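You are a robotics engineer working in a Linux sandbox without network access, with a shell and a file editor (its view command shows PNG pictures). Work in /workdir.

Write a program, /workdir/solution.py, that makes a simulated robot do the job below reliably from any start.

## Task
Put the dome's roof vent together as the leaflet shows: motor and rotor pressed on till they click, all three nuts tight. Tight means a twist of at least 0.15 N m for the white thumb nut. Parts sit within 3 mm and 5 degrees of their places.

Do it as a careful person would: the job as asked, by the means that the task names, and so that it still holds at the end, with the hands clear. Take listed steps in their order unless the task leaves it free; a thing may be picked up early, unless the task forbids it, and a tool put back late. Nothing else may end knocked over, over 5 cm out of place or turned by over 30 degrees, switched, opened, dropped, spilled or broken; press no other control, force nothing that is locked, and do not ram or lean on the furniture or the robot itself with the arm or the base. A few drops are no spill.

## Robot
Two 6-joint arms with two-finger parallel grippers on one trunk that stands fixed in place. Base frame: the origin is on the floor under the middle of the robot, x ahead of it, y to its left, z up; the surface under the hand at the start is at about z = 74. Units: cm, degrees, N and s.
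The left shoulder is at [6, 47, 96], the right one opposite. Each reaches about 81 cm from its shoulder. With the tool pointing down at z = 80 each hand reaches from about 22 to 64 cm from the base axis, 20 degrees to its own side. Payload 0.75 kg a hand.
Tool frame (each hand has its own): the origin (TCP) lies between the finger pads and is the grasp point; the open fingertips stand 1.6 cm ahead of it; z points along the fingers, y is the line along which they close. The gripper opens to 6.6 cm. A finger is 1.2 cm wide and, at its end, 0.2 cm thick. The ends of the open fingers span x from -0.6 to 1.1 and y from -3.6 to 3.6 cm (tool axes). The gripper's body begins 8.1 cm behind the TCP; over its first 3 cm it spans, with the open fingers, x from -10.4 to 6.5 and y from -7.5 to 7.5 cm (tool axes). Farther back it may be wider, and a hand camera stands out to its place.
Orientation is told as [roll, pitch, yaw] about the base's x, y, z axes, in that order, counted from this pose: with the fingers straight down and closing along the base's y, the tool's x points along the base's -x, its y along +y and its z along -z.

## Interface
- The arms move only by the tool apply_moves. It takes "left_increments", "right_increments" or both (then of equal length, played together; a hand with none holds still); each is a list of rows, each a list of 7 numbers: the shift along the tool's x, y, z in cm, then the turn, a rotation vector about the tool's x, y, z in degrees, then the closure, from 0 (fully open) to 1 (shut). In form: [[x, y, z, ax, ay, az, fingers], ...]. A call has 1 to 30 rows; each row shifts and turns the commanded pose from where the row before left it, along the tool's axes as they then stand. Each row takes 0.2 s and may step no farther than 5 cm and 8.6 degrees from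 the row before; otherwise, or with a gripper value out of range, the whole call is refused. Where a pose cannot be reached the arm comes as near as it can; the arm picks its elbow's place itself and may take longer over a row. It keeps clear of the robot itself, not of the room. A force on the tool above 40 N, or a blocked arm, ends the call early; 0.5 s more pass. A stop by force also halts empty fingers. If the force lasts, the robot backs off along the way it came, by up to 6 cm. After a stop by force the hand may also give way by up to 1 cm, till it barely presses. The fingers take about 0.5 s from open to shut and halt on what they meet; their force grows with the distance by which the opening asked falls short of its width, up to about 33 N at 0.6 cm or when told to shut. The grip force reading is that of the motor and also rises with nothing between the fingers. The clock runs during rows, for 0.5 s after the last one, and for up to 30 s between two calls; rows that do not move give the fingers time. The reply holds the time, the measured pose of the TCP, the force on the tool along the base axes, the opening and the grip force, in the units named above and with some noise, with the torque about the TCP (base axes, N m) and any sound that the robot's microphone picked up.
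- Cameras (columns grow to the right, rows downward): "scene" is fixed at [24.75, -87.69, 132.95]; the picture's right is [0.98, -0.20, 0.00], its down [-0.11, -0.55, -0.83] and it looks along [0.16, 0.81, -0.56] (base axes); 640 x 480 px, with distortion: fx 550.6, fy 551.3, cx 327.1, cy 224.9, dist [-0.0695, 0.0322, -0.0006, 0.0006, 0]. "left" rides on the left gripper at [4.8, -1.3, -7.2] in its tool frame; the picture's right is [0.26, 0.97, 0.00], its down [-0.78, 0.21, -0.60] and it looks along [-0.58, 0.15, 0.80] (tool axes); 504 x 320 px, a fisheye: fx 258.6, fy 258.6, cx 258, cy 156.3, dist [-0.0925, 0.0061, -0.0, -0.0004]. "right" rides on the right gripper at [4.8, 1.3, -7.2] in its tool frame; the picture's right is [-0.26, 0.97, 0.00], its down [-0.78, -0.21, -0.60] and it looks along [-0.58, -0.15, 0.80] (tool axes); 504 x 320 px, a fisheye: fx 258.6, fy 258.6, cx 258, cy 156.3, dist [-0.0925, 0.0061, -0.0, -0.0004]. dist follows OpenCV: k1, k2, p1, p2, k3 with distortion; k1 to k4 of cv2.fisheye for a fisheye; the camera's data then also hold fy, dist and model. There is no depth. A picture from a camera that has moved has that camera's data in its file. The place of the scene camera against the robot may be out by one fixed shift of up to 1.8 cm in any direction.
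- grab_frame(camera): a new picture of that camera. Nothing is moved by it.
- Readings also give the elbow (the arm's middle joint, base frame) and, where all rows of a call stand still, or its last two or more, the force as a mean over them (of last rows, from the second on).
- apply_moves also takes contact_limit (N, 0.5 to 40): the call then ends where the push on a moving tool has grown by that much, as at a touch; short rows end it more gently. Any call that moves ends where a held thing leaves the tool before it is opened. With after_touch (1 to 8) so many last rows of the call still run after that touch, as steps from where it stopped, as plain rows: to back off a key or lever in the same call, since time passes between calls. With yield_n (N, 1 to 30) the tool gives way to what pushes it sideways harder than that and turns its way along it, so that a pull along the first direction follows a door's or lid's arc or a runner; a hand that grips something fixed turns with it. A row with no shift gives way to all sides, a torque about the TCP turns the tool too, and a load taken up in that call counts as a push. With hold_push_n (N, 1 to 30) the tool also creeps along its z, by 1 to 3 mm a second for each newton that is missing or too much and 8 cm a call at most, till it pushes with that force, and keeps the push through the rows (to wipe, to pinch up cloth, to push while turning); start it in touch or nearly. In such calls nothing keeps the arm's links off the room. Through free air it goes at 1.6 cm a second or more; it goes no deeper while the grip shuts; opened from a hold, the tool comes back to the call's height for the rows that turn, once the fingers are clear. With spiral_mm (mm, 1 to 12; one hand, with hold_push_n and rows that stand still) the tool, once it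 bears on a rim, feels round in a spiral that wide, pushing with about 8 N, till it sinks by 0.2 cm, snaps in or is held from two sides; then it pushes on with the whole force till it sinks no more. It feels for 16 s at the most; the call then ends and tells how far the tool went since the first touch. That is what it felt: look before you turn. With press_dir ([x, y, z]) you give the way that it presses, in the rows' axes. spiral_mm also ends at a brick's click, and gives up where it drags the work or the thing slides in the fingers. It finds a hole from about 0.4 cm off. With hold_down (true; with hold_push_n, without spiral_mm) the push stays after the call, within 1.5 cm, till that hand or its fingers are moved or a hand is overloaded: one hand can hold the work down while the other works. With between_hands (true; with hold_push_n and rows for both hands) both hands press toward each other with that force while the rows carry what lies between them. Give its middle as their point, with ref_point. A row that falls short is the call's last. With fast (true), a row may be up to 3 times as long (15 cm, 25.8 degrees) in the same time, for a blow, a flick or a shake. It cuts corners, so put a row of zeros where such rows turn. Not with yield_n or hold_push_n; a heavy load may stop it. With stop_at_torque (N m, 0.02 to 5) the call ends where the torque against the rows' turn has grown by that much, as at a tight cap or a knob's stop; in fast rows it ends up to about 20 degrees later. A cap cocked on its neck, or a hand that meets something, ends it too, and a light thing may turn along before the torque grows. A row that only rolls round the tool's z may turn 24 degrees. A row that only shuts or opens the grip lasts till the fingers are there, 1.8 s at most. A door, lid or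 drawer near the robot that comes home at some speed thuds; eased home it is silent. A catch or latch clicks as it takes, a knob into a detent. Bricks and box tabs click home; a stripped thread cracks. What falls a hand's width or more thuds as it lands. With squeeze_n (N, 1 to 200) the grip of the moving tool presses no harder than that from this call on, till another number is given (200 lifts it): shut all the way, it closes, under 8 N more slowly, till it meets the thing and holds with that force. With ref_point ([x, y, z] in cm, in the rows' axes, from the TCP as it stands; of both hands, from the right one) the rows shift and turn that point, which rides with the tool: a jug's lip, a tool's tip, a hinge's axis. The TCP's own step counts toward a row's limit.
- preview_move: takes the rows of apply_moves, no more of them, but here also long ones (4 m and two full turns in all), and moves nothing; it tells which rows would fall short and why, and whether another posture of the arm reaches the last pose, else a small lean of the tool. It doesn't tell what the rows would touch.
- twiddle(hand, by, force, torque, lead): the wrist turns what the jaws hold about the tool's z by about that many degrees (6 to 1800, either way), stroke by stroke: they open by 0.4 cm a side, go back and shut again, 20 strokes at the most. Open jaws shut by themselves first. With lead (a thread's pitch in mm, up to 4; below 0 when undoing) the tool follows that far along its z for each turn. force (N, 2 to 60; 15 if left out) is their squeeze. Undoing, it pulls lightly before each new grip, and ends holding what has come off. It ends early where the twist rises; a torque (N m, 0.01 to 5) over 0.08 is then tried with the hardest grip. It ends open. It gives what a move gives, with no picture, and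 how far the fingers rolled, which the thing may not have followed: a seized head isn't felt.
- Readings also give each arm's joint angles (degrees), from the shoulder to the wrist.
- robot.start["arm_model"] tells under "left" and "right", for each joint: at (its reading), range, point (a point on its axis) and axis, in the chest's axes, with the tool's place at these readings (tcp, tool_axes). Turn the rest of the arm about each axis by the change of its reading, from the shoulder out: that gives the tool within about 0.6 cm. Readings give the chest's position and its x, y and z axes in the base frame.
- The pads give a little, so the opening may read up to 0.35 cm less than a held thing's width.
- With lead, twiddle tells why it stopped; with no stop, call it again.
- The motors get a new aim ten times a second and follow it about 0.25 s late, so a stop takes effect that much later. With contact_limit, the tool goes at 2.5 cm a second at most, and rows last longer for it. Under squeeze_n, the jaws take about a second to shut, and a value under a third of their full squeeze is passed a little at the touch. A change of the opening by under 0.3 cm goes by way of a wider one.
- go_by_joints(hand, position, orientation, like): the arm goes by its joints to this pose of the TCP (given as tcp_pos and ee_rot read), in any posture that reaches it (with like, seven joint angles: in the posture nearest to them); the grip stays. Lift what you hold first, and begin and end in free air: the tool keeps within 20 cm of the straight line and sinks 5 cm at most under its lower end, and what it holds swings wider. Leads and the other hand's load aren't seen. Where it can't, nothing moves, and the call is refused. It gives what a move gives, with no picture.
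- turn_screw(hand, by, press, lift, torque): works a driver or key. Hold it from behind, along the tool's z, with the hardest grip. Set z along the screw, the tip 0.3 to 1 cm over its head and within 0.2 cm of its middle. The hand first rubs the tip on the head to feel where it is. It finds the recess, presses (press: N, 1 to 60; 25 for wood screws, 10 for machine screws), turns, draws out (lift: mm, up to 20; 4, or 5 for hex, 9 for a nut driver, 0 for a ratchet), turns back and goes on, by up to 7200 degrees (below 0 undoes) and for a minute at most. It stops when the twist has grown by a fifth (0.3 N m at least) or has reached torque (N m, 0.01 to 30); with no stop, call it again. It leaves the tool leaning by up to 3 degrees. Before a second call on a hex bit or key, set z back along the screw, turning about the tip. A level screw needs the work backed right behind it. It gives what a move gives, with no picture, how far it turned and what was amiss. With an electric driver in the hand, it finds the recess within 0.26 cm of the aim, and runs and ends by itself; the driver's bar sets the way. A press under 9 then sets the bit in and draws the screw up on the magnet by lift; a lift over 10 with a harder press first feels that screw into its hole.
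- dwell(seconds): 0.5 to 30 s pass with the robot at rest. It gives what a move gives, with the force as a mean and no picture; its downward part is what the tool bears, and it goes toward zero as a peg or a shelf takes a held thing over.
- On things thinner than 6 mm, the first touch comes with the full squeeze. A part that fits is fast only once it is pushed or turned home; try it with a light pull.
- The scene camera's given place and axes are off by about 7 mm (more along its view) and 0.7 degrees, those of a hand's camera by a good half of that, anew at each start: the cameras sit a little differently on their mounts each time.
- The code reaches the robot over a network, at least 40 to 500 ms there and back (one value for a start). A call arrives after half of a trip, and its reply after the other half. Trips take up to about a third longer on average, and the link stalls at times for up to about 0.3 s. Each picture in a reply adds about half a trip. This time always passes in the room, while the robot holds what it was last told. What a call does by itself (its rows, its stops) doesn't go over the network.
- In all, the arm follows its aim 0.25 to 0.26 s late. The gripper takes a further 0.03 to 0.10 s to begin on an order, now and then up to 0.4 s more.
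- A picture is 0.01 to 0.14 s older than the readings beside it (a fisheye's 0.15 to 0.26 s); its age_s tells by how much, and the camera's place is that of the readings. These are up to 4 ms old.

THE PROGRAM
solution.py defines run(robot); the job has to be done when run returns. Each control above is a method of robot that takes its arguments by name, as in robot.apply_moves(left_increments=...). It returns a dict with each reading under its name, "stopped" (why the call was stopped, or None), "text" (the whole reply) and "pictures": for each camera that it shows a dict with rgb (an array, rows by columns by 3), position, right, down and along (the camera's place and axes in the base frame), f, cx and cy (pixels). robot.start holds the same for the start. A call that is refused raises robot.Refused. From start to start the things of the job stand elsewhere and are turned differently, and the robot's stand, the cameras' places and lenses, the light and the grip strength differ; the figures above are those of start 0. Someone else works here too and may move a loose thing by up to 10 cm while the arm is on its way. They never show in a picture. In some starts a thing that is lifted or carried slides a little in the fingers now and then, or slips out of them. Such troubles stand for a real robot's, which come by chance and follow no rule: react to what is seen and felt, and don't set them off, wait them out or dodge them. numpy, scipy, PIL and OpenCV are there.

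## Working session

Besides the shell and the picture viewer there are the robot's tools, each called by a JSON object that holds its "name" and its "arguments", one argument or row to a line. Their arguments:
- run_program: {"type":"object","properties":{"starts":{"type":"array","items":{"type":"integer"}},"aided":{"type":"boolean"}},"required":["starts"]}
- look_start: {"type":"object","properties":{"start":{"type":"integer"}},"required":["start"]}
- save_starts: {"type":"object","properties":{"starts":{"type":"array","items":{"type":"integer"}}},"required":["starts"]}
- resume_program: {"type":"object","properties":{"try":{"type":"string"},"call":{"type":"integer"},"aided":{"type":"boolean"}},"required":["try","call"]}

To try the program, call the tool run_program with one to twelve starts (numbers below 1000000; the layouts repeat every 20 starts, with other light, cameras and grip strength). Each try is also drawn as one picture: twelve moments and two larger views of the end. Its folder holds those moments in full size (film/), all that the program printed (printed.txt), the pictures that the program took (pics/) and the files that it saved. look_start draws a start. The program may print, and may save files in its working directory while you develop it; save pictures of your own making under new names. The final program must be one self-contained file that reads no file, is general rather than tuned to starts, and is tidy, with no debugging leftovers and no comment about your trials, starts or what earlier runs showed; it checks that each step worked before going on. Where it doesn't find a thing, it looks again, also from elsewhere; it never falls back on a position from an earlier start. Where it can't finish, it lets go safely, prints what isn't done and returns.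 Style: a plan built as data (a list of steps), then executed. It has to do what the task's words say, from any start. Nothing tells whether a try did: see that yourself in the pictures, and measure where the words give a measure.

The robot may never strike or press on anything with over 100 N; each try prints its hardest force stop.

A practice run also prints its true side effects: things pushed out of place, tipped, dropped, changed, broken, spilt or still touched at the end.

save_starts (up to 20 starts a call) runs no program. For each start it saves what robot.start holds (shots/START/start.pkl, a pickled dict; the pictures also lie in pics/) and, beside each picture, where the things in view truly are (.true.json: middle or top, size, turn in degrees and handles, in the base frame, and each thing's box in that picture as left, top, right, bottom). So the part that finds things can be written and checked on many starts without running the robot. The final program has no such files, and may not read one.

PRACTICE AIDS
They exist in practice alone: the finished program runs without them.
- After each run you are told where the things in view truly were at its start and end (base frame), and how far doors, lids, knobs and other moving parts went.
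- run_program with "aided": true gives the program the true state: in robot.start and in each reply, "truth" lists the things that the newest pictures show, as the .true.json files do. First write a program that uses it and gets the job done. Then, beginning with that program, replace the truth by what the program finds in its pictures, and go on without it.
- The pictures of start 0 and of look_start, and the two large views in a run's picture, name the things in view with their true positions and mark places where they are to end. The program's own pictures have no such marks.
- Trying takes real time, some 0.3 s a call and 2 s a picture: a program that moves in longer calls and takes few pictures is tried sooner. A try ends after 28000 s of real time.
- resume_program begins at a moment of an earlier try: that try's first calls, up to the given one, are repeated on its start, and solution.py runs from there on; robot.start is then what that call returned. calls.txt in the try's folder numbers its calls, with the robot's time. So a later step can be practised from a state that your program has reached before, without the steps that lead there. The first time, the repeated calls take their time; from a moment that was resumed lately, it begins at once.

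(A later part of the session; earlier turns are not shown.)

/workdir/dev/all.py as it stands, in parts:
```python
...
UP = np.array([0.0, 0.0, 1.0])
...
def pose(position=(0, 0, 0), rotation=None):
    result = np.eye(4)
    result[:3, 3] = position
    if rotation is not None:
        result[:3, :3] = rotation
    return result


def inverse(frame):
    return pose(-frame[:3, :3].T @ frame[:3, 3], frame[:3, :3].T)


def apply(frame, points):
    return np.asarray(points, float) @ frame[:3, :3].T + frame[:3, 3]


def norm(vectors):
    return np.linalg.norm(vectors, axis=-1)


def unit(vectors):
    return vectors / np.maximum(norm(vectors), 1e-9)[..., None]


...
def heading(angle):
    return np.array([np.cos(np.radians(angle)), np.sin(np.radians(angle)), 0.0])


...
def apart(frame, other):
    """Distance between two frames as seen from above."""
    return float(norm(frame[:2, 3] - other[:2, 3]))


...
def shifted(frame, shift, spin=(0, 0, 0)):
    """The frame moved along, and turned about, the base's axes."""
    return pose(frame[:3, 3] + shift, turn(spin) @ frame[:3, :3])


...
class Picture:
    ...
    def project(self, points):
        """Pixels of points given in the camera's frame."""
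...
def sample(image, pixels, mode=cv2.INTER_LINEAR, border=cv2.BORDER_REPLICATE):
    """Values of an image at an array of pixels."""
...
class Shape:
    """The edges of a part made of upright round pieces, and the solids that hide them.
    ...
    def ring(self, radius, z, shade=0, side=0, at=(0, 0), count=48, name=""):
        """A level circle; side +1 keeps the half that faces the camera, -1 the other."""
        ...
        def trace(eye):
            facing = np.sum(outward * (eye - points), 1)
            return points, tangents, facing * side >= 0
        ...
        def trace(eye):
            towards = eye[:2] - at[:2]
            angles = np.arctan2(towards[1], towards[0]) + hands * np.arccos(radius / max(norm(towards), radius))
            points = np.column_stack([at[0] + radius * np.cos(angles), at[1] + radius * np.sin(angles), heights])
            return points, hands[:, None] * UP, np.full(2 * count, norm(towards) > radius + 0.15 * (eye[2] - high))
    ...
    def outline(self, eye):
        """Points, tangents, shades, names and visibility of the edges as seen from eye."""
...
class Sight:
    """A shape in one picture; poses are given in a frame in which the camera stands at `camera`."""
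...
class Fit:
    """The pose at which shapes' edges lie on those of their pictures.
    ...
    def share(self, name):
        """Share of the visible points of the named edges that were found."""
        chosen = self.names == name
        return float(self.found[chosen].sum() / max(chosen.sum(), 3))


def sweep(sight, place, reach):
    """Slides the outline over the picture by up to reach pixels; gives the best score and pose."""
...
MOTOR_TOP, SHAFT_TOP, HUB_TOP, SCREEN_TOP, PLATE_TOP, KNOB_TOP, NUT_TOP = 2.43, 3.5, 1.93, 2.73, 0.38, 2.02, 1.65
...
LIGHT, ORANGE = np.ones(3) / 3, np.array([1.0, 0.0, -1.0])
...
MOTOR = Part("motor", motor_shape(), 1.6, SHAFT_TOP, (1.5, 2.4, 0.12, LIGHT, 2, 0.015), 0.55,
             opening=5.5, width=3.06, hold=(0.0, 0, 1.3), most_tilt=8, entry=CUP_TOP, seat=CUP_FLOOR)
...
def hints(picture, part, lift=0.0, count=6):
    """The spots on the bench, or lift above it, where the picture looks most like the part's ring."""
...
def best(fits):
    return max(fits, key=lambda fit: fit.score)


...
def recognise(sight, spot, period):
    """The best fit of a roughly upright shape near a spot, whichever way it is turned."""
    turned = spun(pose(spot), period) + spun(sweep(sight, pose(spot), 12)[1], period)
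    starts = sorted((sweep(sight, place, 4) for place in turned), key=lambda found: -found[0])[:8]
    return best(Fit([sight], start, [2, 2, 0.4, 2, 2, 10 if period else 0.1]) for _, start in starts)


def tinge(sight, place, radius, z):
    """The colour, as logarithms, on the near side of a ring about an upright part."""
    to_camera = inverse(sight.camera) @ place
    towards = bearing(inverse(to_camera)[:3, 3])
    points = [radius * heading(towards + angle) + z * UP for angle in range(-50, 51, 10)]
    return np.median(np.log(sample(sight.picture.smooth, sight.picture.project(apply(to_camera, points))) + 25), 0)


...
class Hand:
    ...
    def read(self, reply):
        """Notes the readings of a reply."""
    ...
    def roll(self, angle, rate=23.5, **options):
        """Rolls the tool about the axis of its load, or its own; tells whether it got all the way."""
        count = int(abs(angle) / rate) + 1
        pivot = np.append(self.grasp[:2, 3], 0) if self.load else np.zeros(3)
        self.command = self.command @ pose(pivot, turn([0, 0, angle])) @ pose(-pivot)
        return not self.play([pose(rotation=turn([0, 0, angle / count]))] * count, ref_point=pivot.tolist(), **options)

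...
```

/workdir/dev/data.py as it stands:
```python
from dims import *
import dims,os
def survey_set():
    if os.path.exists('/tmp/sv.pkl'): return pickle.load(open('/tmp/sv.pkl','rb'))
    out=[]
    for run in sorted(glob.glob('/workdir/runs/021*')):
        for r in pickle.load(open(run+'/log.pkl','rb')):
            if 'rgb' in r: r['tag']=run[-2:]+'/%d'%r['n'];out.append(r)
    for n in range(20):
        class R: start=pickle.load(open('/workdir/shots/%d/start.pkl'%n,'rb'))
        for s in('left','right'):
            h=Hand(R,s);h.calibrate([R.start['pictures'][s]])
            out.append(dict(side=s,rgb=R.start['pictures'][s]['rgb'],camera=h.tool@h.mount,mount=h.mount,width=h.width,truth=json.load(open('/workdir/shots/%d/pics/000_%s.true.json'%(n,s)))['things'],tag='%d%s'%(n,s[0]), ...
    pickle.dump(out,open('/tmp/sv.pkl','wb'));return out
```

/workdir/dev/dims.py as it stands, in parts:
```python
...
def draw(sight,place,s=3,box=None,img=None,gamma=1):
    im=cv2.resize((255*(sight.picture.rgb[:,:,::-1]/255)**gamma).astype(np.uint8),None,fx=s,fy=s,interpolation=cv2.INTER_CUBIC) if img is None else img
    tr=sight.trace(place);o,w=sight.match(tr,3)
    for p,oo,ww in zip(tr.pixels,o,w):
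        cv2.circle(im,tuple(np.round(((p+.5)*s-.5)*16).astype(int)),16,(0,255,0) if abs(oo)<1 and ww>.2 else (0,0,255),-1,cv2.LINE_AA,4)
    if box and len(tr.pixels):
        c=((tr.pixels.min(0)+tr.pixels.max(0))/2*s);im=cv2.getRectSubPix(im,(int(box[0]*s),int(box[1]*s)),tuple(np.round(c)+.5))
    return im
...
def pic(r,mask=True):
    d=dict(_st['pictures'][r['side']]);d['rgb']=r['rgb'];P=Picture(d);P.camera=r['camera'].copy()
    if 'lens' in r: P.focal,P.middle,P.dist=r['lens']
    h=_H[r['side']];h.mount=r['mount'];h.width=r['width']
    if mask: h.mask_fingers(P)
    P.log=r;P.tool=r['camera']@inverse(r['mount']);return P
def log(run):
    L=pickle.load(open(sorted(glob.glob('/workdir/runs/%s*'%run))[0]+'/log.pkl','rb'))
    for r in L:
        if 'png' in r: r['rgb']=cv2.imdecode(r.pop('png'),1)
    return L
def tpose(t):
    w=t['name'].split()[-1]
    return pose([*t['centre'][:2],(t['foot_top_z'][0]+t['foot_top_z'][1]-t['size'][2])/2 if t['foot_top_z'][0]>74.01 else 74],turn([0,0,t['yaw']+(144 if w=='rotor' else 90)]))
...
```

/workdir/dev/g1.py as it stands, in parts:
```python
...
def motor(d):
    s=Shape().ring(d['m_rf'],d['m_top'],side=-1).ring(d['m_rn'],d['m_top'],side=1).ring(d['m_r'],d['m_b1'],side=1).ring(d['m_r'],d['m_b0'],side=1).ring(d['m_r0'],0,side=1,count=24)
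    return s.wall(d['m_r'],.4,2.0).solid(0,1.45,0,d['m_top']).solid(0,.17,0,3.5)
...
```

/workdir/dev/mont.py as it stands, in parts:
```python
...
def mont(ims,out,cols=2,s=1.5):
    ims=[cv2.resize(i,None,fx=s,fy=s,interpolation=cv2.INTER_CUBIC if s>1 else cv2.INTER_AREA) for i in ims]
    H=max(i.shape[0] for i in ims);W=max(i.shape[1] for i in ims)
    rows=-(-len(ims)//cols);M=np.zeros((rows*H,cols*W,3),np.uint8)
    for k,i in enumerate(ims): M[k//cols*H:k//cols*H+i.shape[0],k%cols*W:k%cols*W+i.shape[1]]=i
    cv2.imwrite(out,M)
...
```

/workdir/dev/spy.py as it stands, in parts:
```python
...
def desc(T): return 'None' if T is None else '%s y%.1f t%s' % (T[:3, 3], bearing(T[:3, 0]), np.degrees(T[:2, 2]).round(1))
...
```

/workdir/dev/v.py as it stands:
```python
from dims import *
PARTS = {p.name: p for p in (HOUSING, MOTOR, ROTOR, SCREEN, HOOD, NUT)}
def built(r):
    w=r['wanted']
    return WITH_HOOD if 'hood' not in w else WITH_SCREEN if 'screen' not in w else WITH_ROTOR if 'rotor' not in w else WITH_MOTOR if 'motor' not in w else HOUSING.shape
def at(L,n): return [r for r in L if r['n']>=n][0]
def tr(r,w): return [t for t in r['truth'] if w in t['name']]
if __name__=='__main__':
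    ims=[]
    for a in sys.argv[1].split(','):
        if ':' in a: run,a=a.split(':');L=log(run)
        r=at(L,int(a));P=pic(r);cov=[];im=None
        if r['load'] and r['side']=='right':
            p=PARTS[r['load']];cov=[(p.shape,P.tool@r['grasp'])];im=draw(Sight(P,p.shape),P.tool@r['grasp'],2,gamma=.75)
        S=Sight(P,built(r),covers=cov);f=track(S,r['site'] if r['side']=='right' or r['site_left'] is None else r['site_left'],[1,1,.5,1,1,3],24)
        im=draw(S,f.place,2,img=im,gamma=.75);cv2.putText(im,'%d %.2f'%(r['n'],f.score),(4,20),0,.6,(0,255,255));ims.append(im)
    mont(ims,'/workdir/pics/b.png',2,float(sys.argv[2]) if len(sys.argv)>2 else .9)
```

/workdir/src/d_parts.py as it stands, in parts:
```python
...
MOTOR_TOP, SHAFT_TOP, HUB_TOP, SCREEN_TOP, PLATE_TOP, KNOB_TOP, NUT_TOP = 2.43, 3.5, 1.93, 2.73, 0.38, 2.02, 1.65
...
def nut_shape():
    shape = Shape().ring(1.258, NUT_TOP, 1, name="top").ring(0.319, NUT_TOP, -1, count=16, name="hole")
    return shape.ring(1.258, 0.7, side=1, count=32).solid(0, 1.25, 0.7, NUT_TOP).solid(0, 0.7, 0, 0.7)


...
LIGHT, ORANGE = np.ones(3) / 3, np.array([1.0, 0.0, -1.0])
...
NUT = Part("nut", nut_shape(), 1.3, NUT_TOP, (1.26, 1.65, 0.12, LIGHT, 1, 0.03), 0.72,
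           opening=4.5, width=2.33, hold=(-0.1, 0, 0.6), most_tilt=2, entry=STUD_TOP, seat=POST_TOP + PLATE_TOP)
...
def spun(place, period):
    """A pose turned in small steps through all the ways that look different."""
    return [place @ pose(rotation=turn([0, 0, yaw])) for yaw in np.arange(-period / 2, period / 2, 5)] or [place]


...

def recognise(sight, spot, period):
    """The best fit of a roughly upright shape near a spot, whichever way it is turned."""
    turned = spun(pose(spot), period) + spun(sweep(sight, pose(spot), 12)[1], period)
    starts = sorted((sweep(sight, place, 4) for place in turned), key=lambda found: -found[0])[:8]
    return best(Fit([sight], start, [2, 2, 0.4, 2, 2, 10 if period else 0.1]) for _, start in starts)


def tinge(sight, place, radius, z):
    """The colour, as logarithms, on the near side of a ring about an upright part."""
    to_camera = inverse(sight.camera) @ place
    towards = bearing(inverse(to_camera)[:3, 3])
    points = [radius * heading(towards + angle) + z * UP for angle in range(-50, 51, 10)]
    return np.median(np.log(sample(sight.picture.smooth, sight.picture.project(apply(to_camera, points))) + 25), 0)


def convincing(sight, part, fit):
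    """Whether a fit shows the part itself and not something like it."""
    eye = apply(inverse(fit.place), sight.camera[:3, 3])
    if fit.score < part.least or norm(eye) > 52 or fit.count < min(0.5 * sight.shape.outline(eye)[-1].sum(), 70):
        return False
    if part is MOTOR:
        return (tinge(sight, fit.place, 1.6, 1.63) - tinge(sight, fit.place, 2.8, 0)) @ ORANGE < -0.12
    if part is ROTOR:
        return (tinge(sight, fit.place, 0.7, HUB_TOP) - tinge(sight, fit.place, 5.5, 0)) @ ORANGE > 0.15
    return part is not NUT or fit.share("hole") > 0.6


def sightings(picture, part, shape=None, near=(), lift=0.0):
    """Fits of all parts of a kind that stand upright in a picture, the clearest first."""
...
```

View /workdir/pics/c.png

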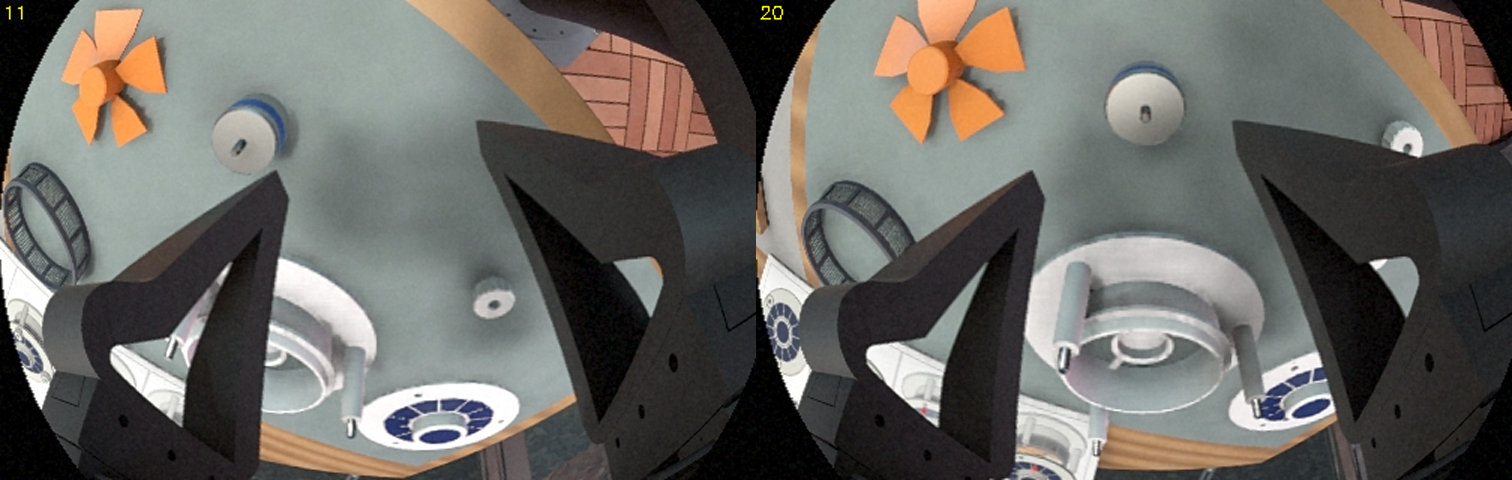

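View /workdir/pics/b.png

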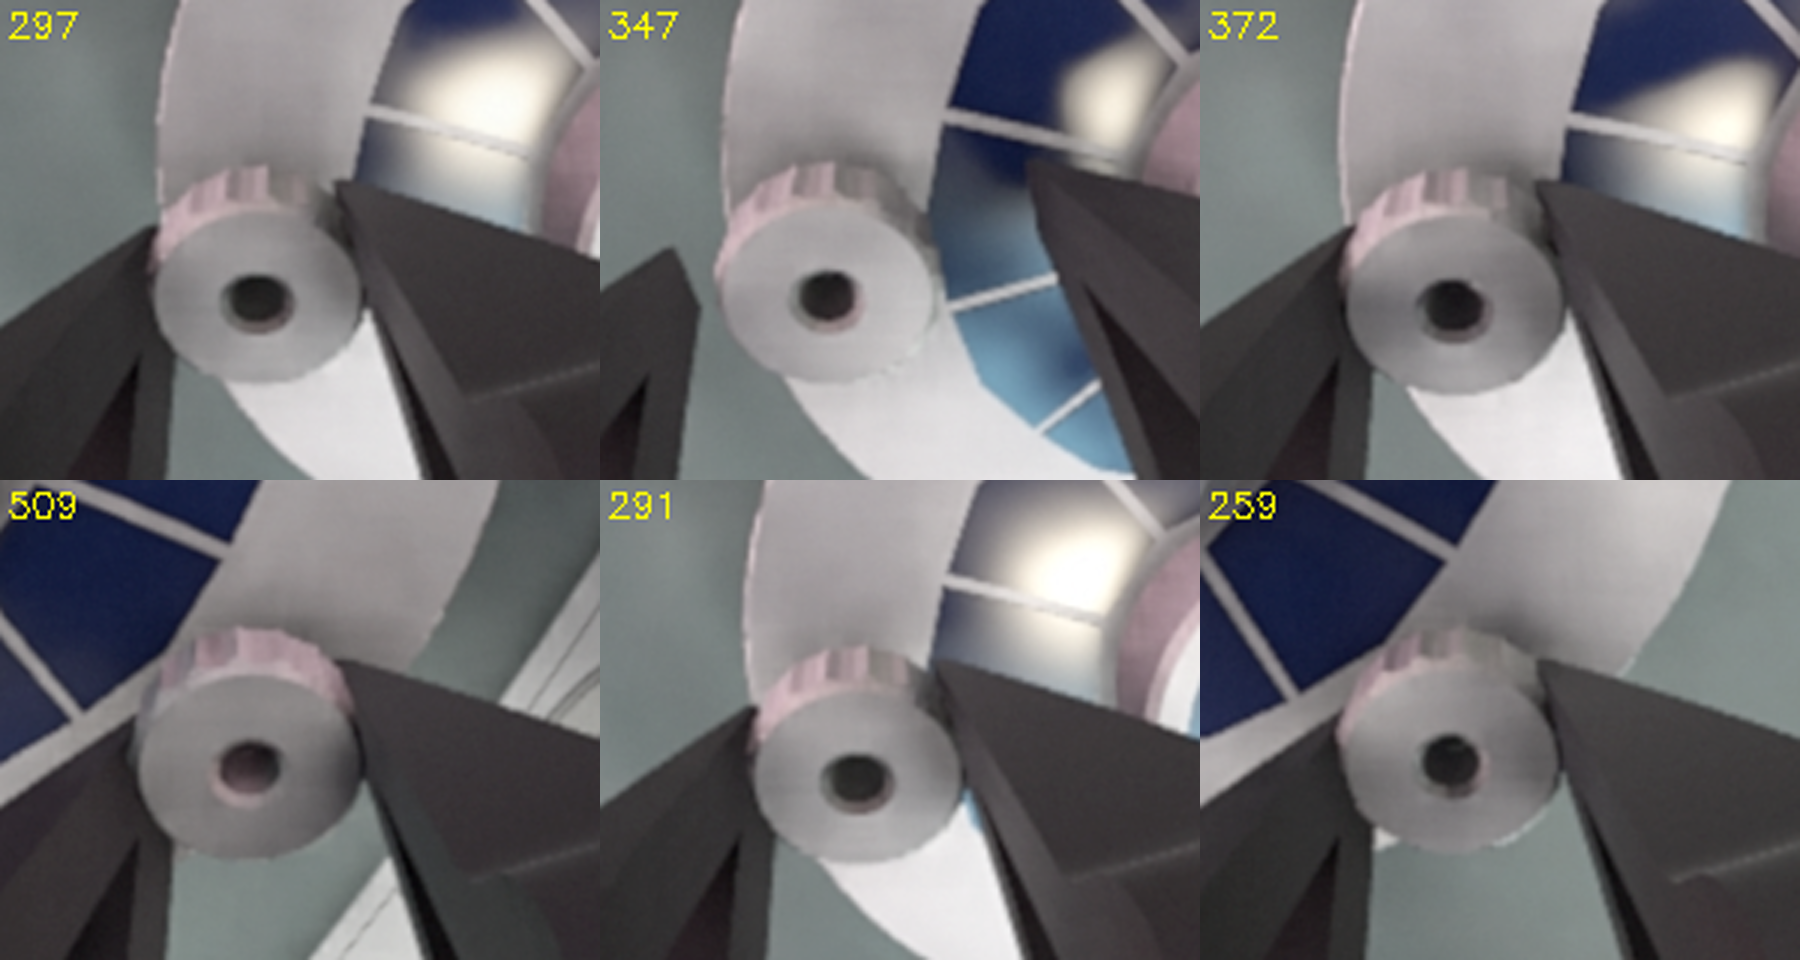

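```bash
cd /workdir/dev; cat > t16.py <<'E'
from v import *
pics=[];places=[]
for run in ('022_start0','022_start2','023_start2','024_start0','025_start0','025_start2'):
    for r in log(run):
        if 'take' in r['where'] and 'motor' in r['wanted'] and r['side']=='right':
            t=tr(r,'motor')
            if not t or t[0]['centre'][2]>76: continue
            P=pic(r);S=Sight(P,MOTOR.shape);g=tpose(t[0]);c=P.camera[:3,3]
            hs=[h for h in hints(P,MOTOR,0,7) if norm(h-g[:3,3])<2.5]
            f=best(recognise(S,h,0) for h in hs+[g[:3,3]])
            pics.append(P);places.append(f.place);print(run,r['n'],len(hs),round(f.score,2),desc(f.place),round((tinge(S, f.place, 1.6, 1.63) - tinge(S, f.place, 2.8, 0)) @ ORANGE,2))
pickle.dump(([P.log for P in pics],places),open('/tmp/motor.pkl','wb'))
mont([draw(Sight(P,MOTOR.shape),p,4,(90,90)) for P,p in list(zip(pics,places))[::2]],'/workdir/pics/b.png',5,1)
E
python3 t16.py
```

```text
022_start0 11 1 0.86 [ 29.642 -17.42   74.121] [-0.582  0.025 -0.   ] -0.41
022_start0 13 1 0.88 [ 29.605 -17.4    74.111] [-0.046  0.012 -0.   ] -0.7
022_start0 15 1 0.9 [ 29.652 -17.403  74.07 ] [ 0.134  0.052 -0.   ] -0.78
022_start0 17 1 0.91 [ 29.672 -17.371  74.075] [ 0.19   0.122 -0.   ] -0.79
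022_start0 31 1 0.81 [ 28.899 -16.395  74.143] [ 0.032  0.427 -0.   ] -0.31
022_start0 33 1 0.89 [ 28.88  -16.388  74.066] [ 0.138  0.162 -0.   ] -0.62
022_start0 35 1 0.89 [ 28.876 -16.387  74.094] [ 0.349  0.11  -0.   ] -0.73
022_start0 37 1 0.91 [ 28.89  -16.413  74.087] [0.1   0.089 0.   ] -0.74
022_start2 11 1 0.74 [ 29.393 -20.743  74.126] [-0.519  0.064  0.   ] -0.44
022_start2 13 1 0.84 [ 29.387 -20.782  73.864] [-0.261  0.109  0.   ] -0.65
022_start2 17 2 0.86 [ 29.391 -20.637  74.048] [-0.007  0.062 -0.   ] -0.78
022_start2 19 1 0.91 [ 29.422 -20.576  74.053] [ 0.115  0.225 -0.   ] -0.82
023_start2 11 1 0.76 [ 29.414 -20.747  74.126] [-0.313  0.032 -0.001] -0.38
023_start2 13 1 0.8 [ 29.424 -20.689  73.991] [-0.256 -0.227  0.   ] -0.63
023_start2 18 2 0.86 [ 29.565 -20.453  74.02 ] [ 0.28  -0.255  0.002] -0.77
023_start2 20 1 0.91 [ 29.407 -20.596  74.071] [-0.09   0.079 -0.002] -0.75
024_start0 11 1 0.85 [ 29.607 -17.349  74.142] [-0.092  0.409 -0.   ] -0.38
024_start0 13 1 0.89 [ 29.646 -17.338  74.119] [-0.012 -0.043 -0.   ] -0.67
024_start0 16 1 0.9 [ 29.629 -17.345  74.084] [-0.002  0.052  0.   ] -0.77
024_start0 18 1 0.93 [ 29.724 -17.349  74.086] [0.236 0.194 0.   ] -0.75
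025_start0 11 1 0.79 [ 34.117 -21.11   74.177] [ 0.35  -0.793 -0.   ] -0.71
025_start0 20 1 0.84 [ 34.258 -21.006  74.1  ] [-0.056 -0.102 -0.   ] -0.4
025_start2 11 1 0.78 [ 29.36  -20.751  74.131] [-0.166  0.255 -0.   ] -0.43
025_start2 13 1 0.8 [ 29.378 -20.719  73.925] [-0.178  0.09   0.   ] -0.67
025_start2 17 1 0.85 [ 29.378 -20.67   74.011] [-0.109  0.085  0.   ] -0.78
025_start2 19 1 0.91 [ 29.385 -20.627  74.051] [-0.006  0.186  0.   ] -0.76
```

View /workdir/pics/b.png

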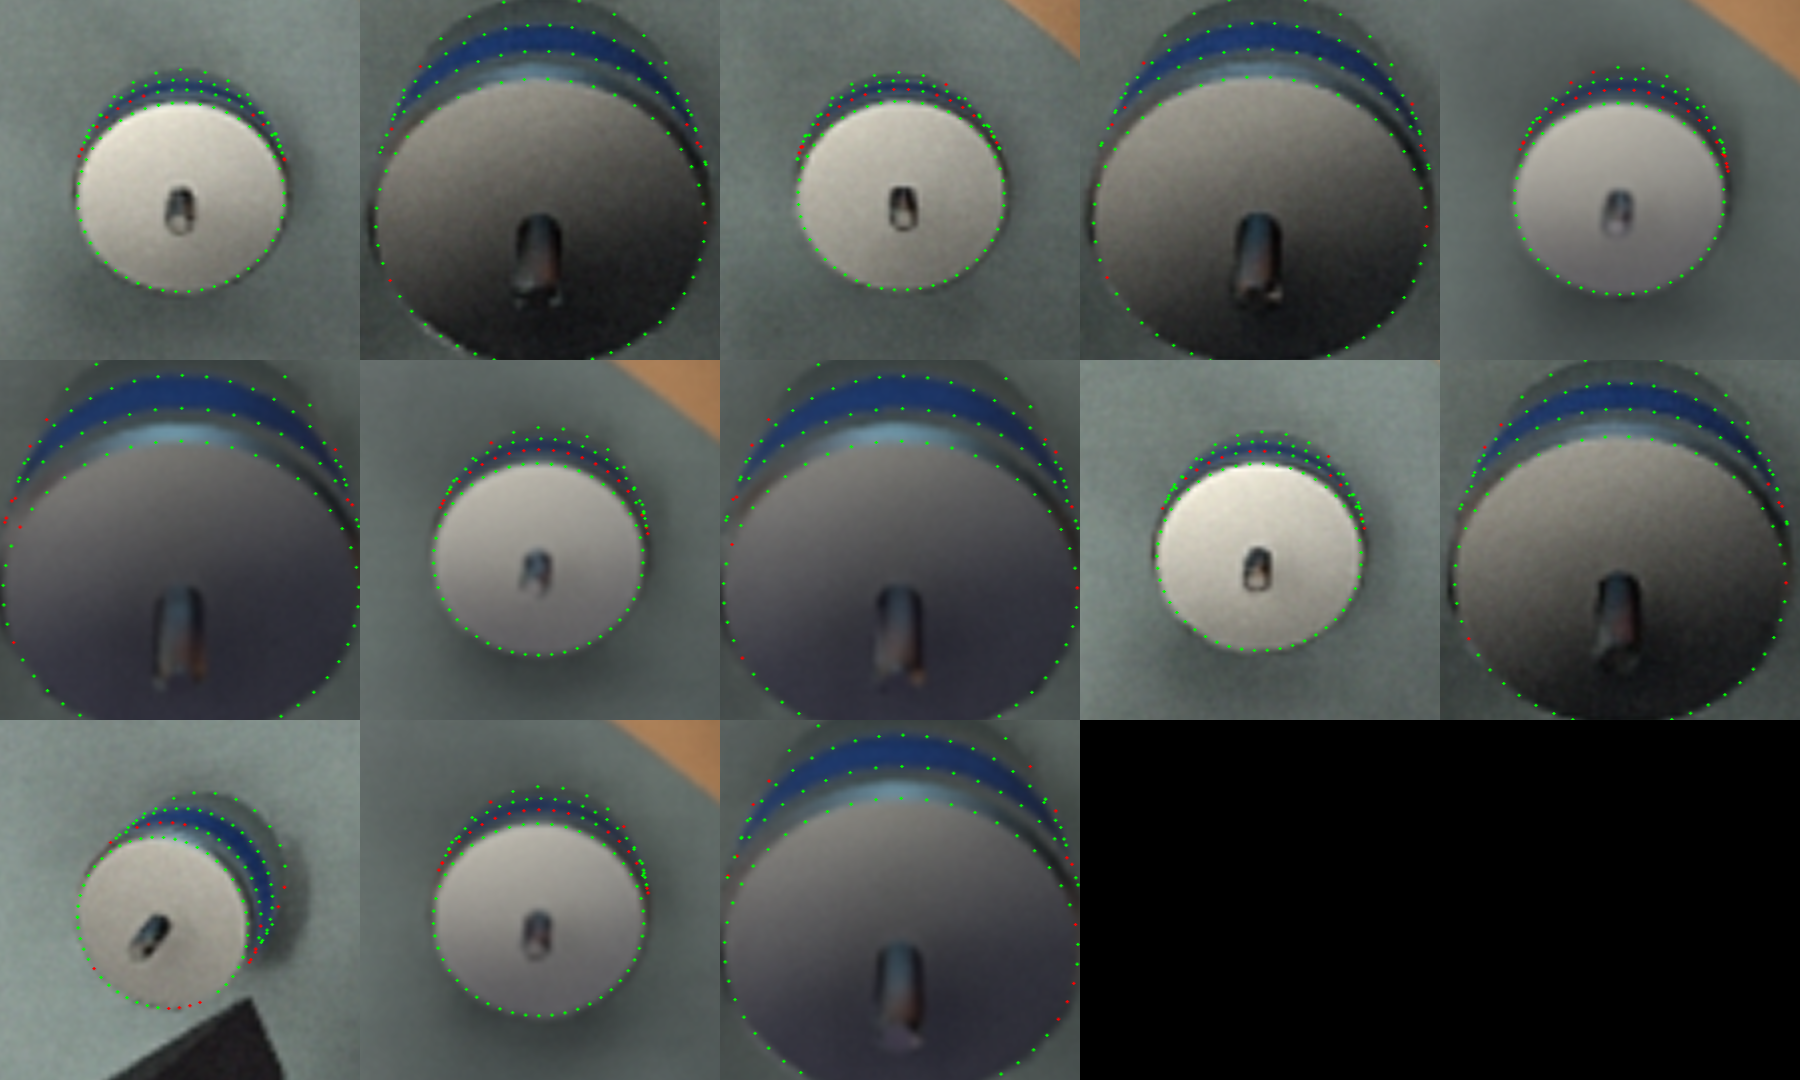

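```bash
cd /workdir; python3 - <<'E'
p='src/d_parts.py';s=open(p).read()
a=s.index("def recognise");b=s.index("def tinge")
s=s[:a]+'''def recognise(sight, spot, period):
    """The best fit of an upright shape near a spot, whichever way it is turned."""
    eye = sight.camera[:3, 3]

    def centred(place, reach):
        score, place = sweep(sight, place, reach)
        ray = place[:3, 3] - eye
        return score, shifted(place, ray * (spot[2] - place[2, 3]) / min(ray[2], -1))
    _, middle = centred(pose(spot), 12)
    if period:
        turned = (centred(place, 4) for place in spun(pose(spot), period) + spun(middle, period))
        starts = [place for _, place in sorted(turned, key=lambda found: -found[0])[:8]]
    else:
        starts = [pose(spot), middle] + [shifted(middle, 0.011 * norm(spot - eye) * heading(way)) for way in range(0, 360, 60)]
    return best(Fit([sight], start, [2, 2, 0.3, 0.7, 0.7, 10 if period else 0.1]) for start in starts)


'''+s[b:]
s=s.replace('''Shape().ring(1.258, NUT_TOP, 1, name="top")''','''Shape().ring(1.258, NUT_TOP)''')
s=s.replace('''    return part is not NUT or fit.share("hole") > 0.6
''','''    if part is NUT:
        return fit.share("hole") > 0.6 and (tinge(sight, fit.place, 0.8, NUT_TOP) - tinge(sight, fit.place, 0, NUT_TOP)) @ LIGHT > 0.12
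    return True
''')
open(p,'w').write(s)
E
cd dev; cat > t17.py <<'E'
from v import *
from data import survey_set
import time,multiprocessing as mp
D=survey_set()
for run in sys.argv[1].split(','):
    for d in sorted(glob.glob('/workdir/runs/%s*'%run)):
        last=None
        for r in log(d.split('/')[-1]):
            if r['truth'] and ('views' in r['where'] or (r['where'][-1]=='take' and last!='take')): r['tag']=d[-9:]+'/%d'%r['n'];D.append(r)
            last=r['where'][-1]
def one(a):
    i,name=a;r=D[i];part=PARTS[name];P=pic(r);c=P.camera[:3,3];S=Sight(P,part.shape);out=[]
    if name=='housing' and 'motor' not in r.get('wanted',['motor']): return out
    T=[t for t in tr(r,name) if 'foot_top_z' in t and t['foot_top_z'][0]<74.3];H=tr(r,'housing')
    F=[f for f in sightings(P,part) if name=='housing' or not H or apart(f.place,tpose(H[0]))>8.2]
    ang=lambda f,t:norm(unit(f.place[:3,3]-c)-unit(tpose(t)[:3,3]-c))
    for t in T:
        g=tpose(t);vis=len(S.trace(g).points)/max(part.shape.outline(apply(inverse(g),c))[-1].sum(),1)
        m=[f for f in F if ang(f,t)<.13 or apart(f.place,g)<2.5]
        if m: out.append(('ok',round(m[0].score,2),r['tag']))
        elif vis>.9 and norm(c-g[:3,3])<45: out.append(('miss',int(norm(c-g[:3,3])),r['tag']))
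    for f in F:
        if not any(ang(f,t)<.13 or apart(f.place,tpose(t))<2.5 for t in T): out.append(('false',round(f.score,2),r['tag'],f.place[:3,3].round().tolist()))
    return out
with mp.Pool(2) as pool:
  for name in sys.argv[2:]:
    t0=time.time();R=sum(pool.map(one,[(i,name) for i in range(len(D))]),[])
    ok=sorted(a[1] for a in R if a[0]=='ok');print(name,len(ok),ok[:5],np.median(ok),round(time.time()-t0))
    for k in('miss','false'): x=[a[1:] for a in R if a[0]==k];print('  ',k,len(x),x[:14])
E
OMP_NUM_THREADS=1 timeout 570 python3 t17.py 022,023,025 motor nut screen rotor hood housing
```

```text
motor 39 [0.63, 0.65, 0.65, 0.66, 0.66] 0.73 30
   miss 16 [(33, '22/4'), (32, '28/6'), (33, '31/4'), (31, '34/6'), (34, '22_start0/3'), (34, '22_start0/7'), (33, '22_start2/3'), (33, '22_start2/7'), (34, '23_start0/3'), (34, '23_start0/7'), (33, '23_start2/3'), (33, '23_start2/7'), (34, '25_start0/3'), (34, '25_start0/7')]
   false 21 [(0.59, '26/10', [50.0, 7.0, 74.0]), (0.58, '28/2', [46.0, 5.0, 74.0]), (0.58, '28/8', [38.0, -31.0, 74.0]), (0.57, '34/2', [45.0, 3.0, 74.0]), (0.59, '34/6', [53.0, 3.0, 74.0]), (0.56, '0l', [51.0, -0.0, 74.0]), (0.6, '0r', [39.0, -34.0, 74.0]), (0.59, '2r', [47.0, 6.0, 74.0]), (0.62, '4r', [32.0, -40.0, 74.0]), (0.56, '6r', [52.0, 3.0, 74.0]), (0.66, '7r', [36.0, -32.0, 74.0]), (0.58, '8r', [45.0, -0.0, 74.0]), (0.61, '9r', [45.0, 9.0, 74.0]), (0.57, '12r', [39.0, -37.0, 74.0])]
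nut 284 [0.79, 0.79, 0.79, 0.79, 0.79] 0.89 25
   miss 2 [(41, '25/4'), (36, '26/6')]
   false 0 []
screen 94 [0.58, 0.59, 0.62, 0.62, 0.63] 0.785 14
   miss 3 [(41, '28/10'), (35, '8r'), (33, '14r')]
   false 0 []
rotor 92 [0.67, 0.67, 0.68, 0.81, 0.83] 0.895 14
   miss 0 []
   false 0 []
hood 82 [0.72, 0.78, 0.81, 0.81, 0.81] 0.89 26
   miss 0 []
   false 0 []
housing 114 [0.63, 0.69, 0.69, 0.7, 0.71] 0.82 34
   miss 0 []
   false 0 []
```

```bash
cd /workdir/dev; cat > t18.py <<'E'
import sys;sys.argv=['','022,025']
exec(open('t17.py').read().split('def one')[0])
ims=[];G=[];B=[]
for r in D:
    P=pic(r);c=P.camera[:3,3];S=Sight(P,MOTOR.shape)
    T=[t for t in tr(r,'motor') if 'foot_top_z' in t and t['foot_top_z'][0]<74.3];H=tr(r,'housing')
    ang=lambda p,t:norm(unit(p-c)-unit(tpose(t)[:3,3]-c))
    hs=hints(P,MOTOR,0,20);got=False
    for k,h in enumerate(hs):
        true=T and (ang(h,T[0])<.1)
        if k>=7 and not true: continue
        if H and norm(h-tpose(H[0])[:3,3])<8.2: continue
        f=recognise(S,h,0);band=tinge(S,f.place,1.6,1.63)
        rec=(r['tag'],k,round(f.score,2),*np.round([(band-tinge(S,f.place,2.8,0))@ORANGE,(band-tinge(S,f.place,1.0,MOTOR_TOP))@ORANGE,band@ORANGE,(tinge(S,f.place,1.0,MOTOR_TOP))@ORANGE],2).tolist())
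        if true and not got: G.append(rec);got=True
        elif not true and f.score>.55 and rec[3]<-.1: B.append(rec)
    if T:
        g=tpose(T[0]);vis=len(S.trace(g).points)/max(MOTOR.shape.outline(apply(inverse(g),c))[-1].sum(),1)
        if vis>.9 and norm(c-g[:3,3])<45 and (not got or G[-1][1]>=7 or G[-1][2]<.55 or G[-1][3]>-.12): ims.append(draw(S,g,3,(80,80)));print('miss',r['tag'],G[-1] if got else None)
print(np.percentile([g[1:] for g in G],[0,5,25,50,75,95,100],axis=0))
for b in B: print(b)
mont(ims,'/workdir/pics/b.png',8,1)
E
python3 t18.py
```

```text
miss 22/4 ('22/4', 0, 0.9, 0.07, -0.07, -0.0, 0.06)
miss 28/6 ('28/6', 0, 0.65, -0.1, -0.13, -0.17, -0.05)
miss 31/4 ('31/4', 0, 0.86, 0.08, -0.04, -0.05, -0.01)
miss 34/6 ('34/6', 0, 0.68, -0.05, -0.12, -0.12, -0.0)
miss 22_start0/3 ('22_start0/3', 2, 0.75, -0.06, -0.19, -0.11, 0.08)
miss 22_start0/7 ('22_start0/7', 1, 0.72, -0.03, -0.16, -0.08, 0.08)
miss 22_start2/3 ('22_start2/3', 0, 0.89, 0.03, -0.1, -0.02, 0.08)
miss 22_start2/7 ('22_start2/7', 0, 0.78, 0.01, -0.09, -0.01, 0.07)
miss 25_start0/3 ('25_start0/3', 3, 0.62, 0.03, -0.11, -0.02, 0.08)
miss 25_start0/7 ('25_start0/7', 2, 0.71, -0.06, -0.17, -0.1, 0.08)
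miss 25_start2/3 ('25_start2/3', 0, 0.89, 0.04, -0.08, -0.0, 0.08)
miss 25_start2/7 ('25_start2/7', 0, 0.79, 0.01, -0.08, -0.01, 0.07)
[[ 0.     0.62  -0.71  -0.83  -0.76  -0.22 ]
 [ 0.     0.65  -0.628 -0.692 -0.7   -0.17 ]
 [ 0.     0.7   -0.49  -0.54  -0.57  -0.02 ]
 [ 0.     0.74  -0.32  -0.4   -0.36   0.01 ]
 [ 2.     0.79  -0.07  -0.14  -0.12   0.08 ]
 [ 8.4    0.894  0.074 -0.036 -0.006  0.094]
 [19.     0.96   0.11  -0.02   0.     0.19 ]]
('22/2', 5, 0.63, -0.17, -0.01, -0.13, -0.12)
('26/10', 4, 0.59, -0.43, 0.24, -0.42, -0.66)
('28/2', 4, 0.55, -0.31, 0.25, -0.34, -0.59)
('28/2', 5, 0.58, -0.24, -0.02, -0.26, -0.24)
('28/8', 5, 0.58, -0.18, -0.06, 0.64, 0.7)
('34/2', 1, 0.74, -0.14, -0.07, -0.04, 0.03)
('34/2', 2, 0.75, -0.13, -0.08, -0.12, -0.05)
('34/2', 6, 0.57, -0.34, -0.08, -0.34, -0.26)
('34/6', 5, 0.59, -0.61, -0.4, -0.67, -0.27)
('34/6', 6, 0.58, -0.71, -0.47, -0.7, -0.23)
('0l', 1, 0.56, -0.23, 0.32, -0.34, -0.66)
('0l', 4, 0.55, -0.23, 0.32, -0.34, -0.66)
('0r', 4, 0.6, -0.36, 0.16, -0.4, -0.56)
('0r', 6, 0.6, -0.14, -0.21, 0.58, 0.78)
('1r', 1, 0.56, -0.43, -0.35, -0.47, -0.13)
('1r', 4, 0.63, -0.57, 0.04, -0.61, -0.66)
('2r', 3, 0.57, -0.22, -0.39, 0.41, 0.8)
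('2r', 6, 0.59, -0.15, 0.31, -0.19, -0.5)
('3r', 5, 0.63, -0.55, -0.17, -0.53, -0.36)
('3r', 6, 0.61, -0.7, -0.43, -0.67, -0.25)
('4r', 5, 0.62, -0.6, -0.31, 0.43, 0.75)
('6r', 3, 0.56, -0.26, 0.3, -0.31, -0.61)
('6r', 5, 0.56, -0.48, -0.25, -0.52, -0.26)
('7r', 4, 0.66, -0.3, -0.23, 0.39, 0.62)
('7r', 5, 0.57, -0.47, 0.15, -0.5, -0.65)
('8r', 5, 0.58, -0.29, 0.17, -0.29, -0.46)
('9r', 2, 0.61, -0.7, -0.41, -0.71, -0.3)
('9r', 4, 0.61, -0.7, -0.27, -0.72, -0.45)
('10r', 3, 0.62, -0.12, 0.2, -0.3, -0.5)
('11r', 5, 0.57, -0.23, 0.13, -0.21, -0.34)
('12r', 3, 0.57, -0.26, -0.13, 0.42, 0.55)
('12r', 6, 0.64, -0.26, 0.1, -0.22, -0.32)
('13r', 0, 0.6, -0.66, -0.41, -0.63, -0.22)
('13r', 1, 0.62, -0.67, -0.42, -0.65, -0.23)
('13r', 2, 0.59, -0.45, 0.11, -0.49, -0.61)
('13r', 4, 0.6, -0.46, 0.11, -0.5, -0.61)
('14r', 4, 0.62, -0.26, 0.42, -0.18, -0.6)
('14r', 5, 0.6, -0.23, -0.05, -0.16, -0.11)
('15r', 4, 0.58, -0.37, -0.16, -0.42, -0.27)
('15r', 5, 0.6, -0.2, -0.12, -0.26, -0.13)
('16r', 5, 0.61, -0.6, -0.43, -0.71, -0.27)
('16r', 6, 0.59, -0.12, 0.44, -0.28, -0.72)
('17r', 3, 0.56, -0.53, -0.45, -0.51, -0.05)
('17r', 5, 0.61, -0.35, 0.34, -0.32, -0.66)
('17r', 6, 0.62, -0.53, -0.36, -0.6, -0.24)
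('19r', 5, 0.56, -0.24, 0.35, -0.3, -0.65)
('22_start2/55', 6, 0.57, -0.62, 0.03, -0.6, -0.63)
('22_start2/76', 6, 0.61, -0.36, -0.11, -0.34, -0.23)
('22_start2/80', 6, 0.56, -0.17, 0.03, -0.19, -0.21)
('22_start2/83', 4, 0.59, -0.55, 0.06, -0.54, -0.6)
```

View /workdir/pics/b.png

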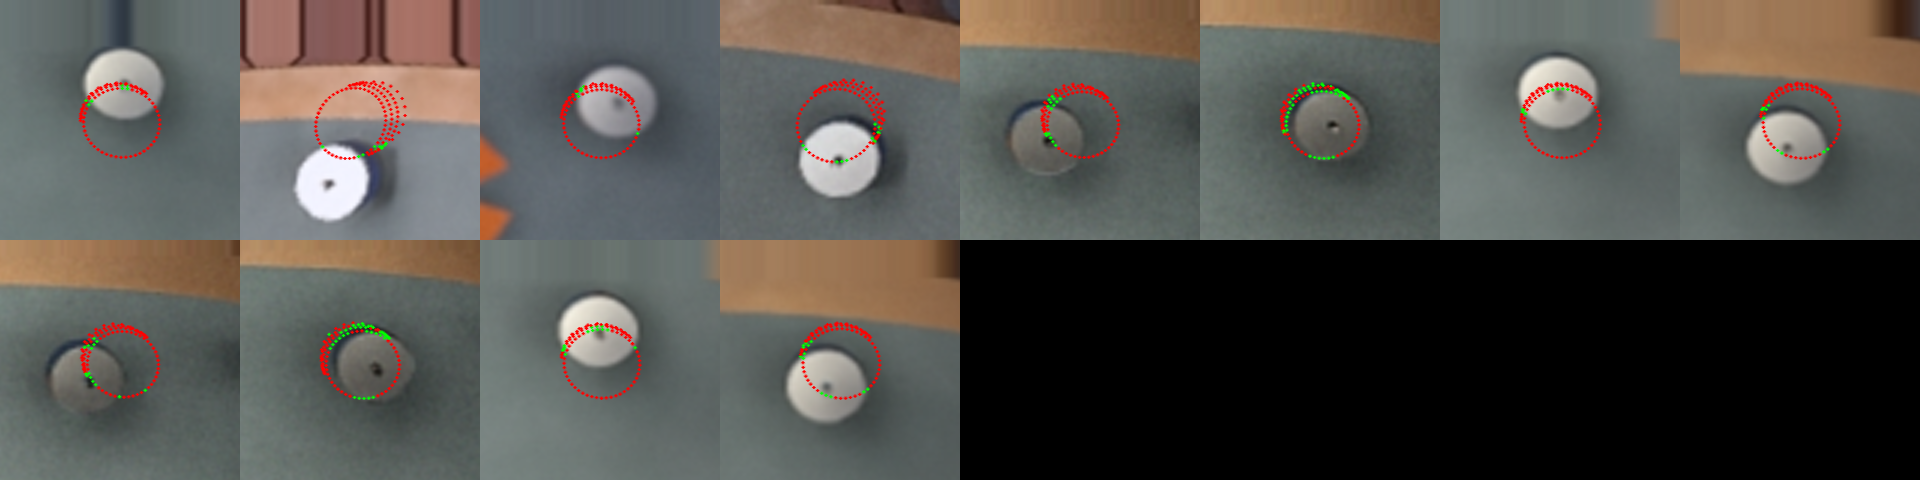

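```bash
cd /workdir/dev; cat > t18.py <<'E'
import sys;sys.argv=['','022,025']
exec(open('t17.py').read().split('def one')[0])
G=[];B=[]
def ringv(S,place,radius,z):
    return np.log(sample(S.picture.smooth,S.picture.project(apply(inverse(S.camera)@place,[radius*heading(a)+z*UP for a in range(0,360,15)])))+25)
for r in D:
    P=pic(r);c=P.camera[:3,3];S=Sight(P,MOTOR.shape)
    T=[t for t in tr(r,'motor') if 'foot_top_z' in t and t['foot_top_z'][0]<74.3];H=tr(r,'housing')
    ang=lambda p,t:norm(unit(p-c)-unit(tpose(t)[:3,3]-c))
    hs=hints(P,MOTOR,0,12);got=False
    for k,h in enumerate(hs):
        true=T and (ang(h,T[0])<.1)
        if H and norm(h-tpose(H[0])[:3,3])<8.2: continue
        f=recognise(S,h,0);band=tinge(S,f.place,1.6,1.63);v=ringv(S,f.place,1.05,MOTOR_TOP)
        if norm(c-f.place[:3,3])>52 or f.count<50: continue
        rec=(r['tag'],k,round(f.score,2),*np.round([f.share('top'),np.abs(v-np.roll(v,2,0)).mean(),f.place[2,3]-74,(band-v.mean(0))@ORANGE,v.mean(0)@ORANGE],2).tolist())
        if true and not got: G.append(rec);got=True
        elif not true and f.score>.58: B.append(rec+(min(r['truth'],key=lambda t:norm(t['centre']-h))['name'][-5:],))
print(np.percentile([g[1:] for g in G],[0,5,25,50,75,95,100],axis=0));print(len(B))
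for b in B:
    if b[3]>.6 and b[4]<.06 and abs(b[5])<.7: print(b)
E
python3 t18.py
```

```text
[[ 0.     0.62   0.41   0.    -0.31  -0.83  -0.22 ]
 [ 0.     0.65   0.674  0.    -0.246 -0.696 -0.18 ]
 [ 0.     0.69   0.75   0.02  -0.2   -0.54  -0.02 ]
 [ 0.     0.73   0.89   0.03   0.01  -0.42   0.03 ]
 [ 2.     0.79   0.98   0.05   0.11  -0.15   0.07 ]
 [ 3.6    0.89   0.99   0.08   0.228 -0.052  0.086]
 [ 4.     0.94   0.99   0.11   0.25  -0.03   0.17 ]]
116
('26/10', 4, 0.59, 0.66, 0.05, 0.02, 0.22, -0.64, ' hood')
('31/6', 6, 0.58, 0.62, 0.04, -0.03, 0.03, 0.45, 'using')
('2r', 5, 0.73, 0.83, 0.05, 0.01, 0.5, -0.52, ' hood')
('4r', 5, 0.62, 0.65, 0.04, -0.0, -0.24, 0.67, 'rotor')
('15l', 8, 0.59, 0.81, 0.03, 0.0, 0.01, -0.12, 'creen')
('25_start2/265', 2, 0.59, 0.71, 0.02, -0.09, 0.1, 0.53, 'motor')
```

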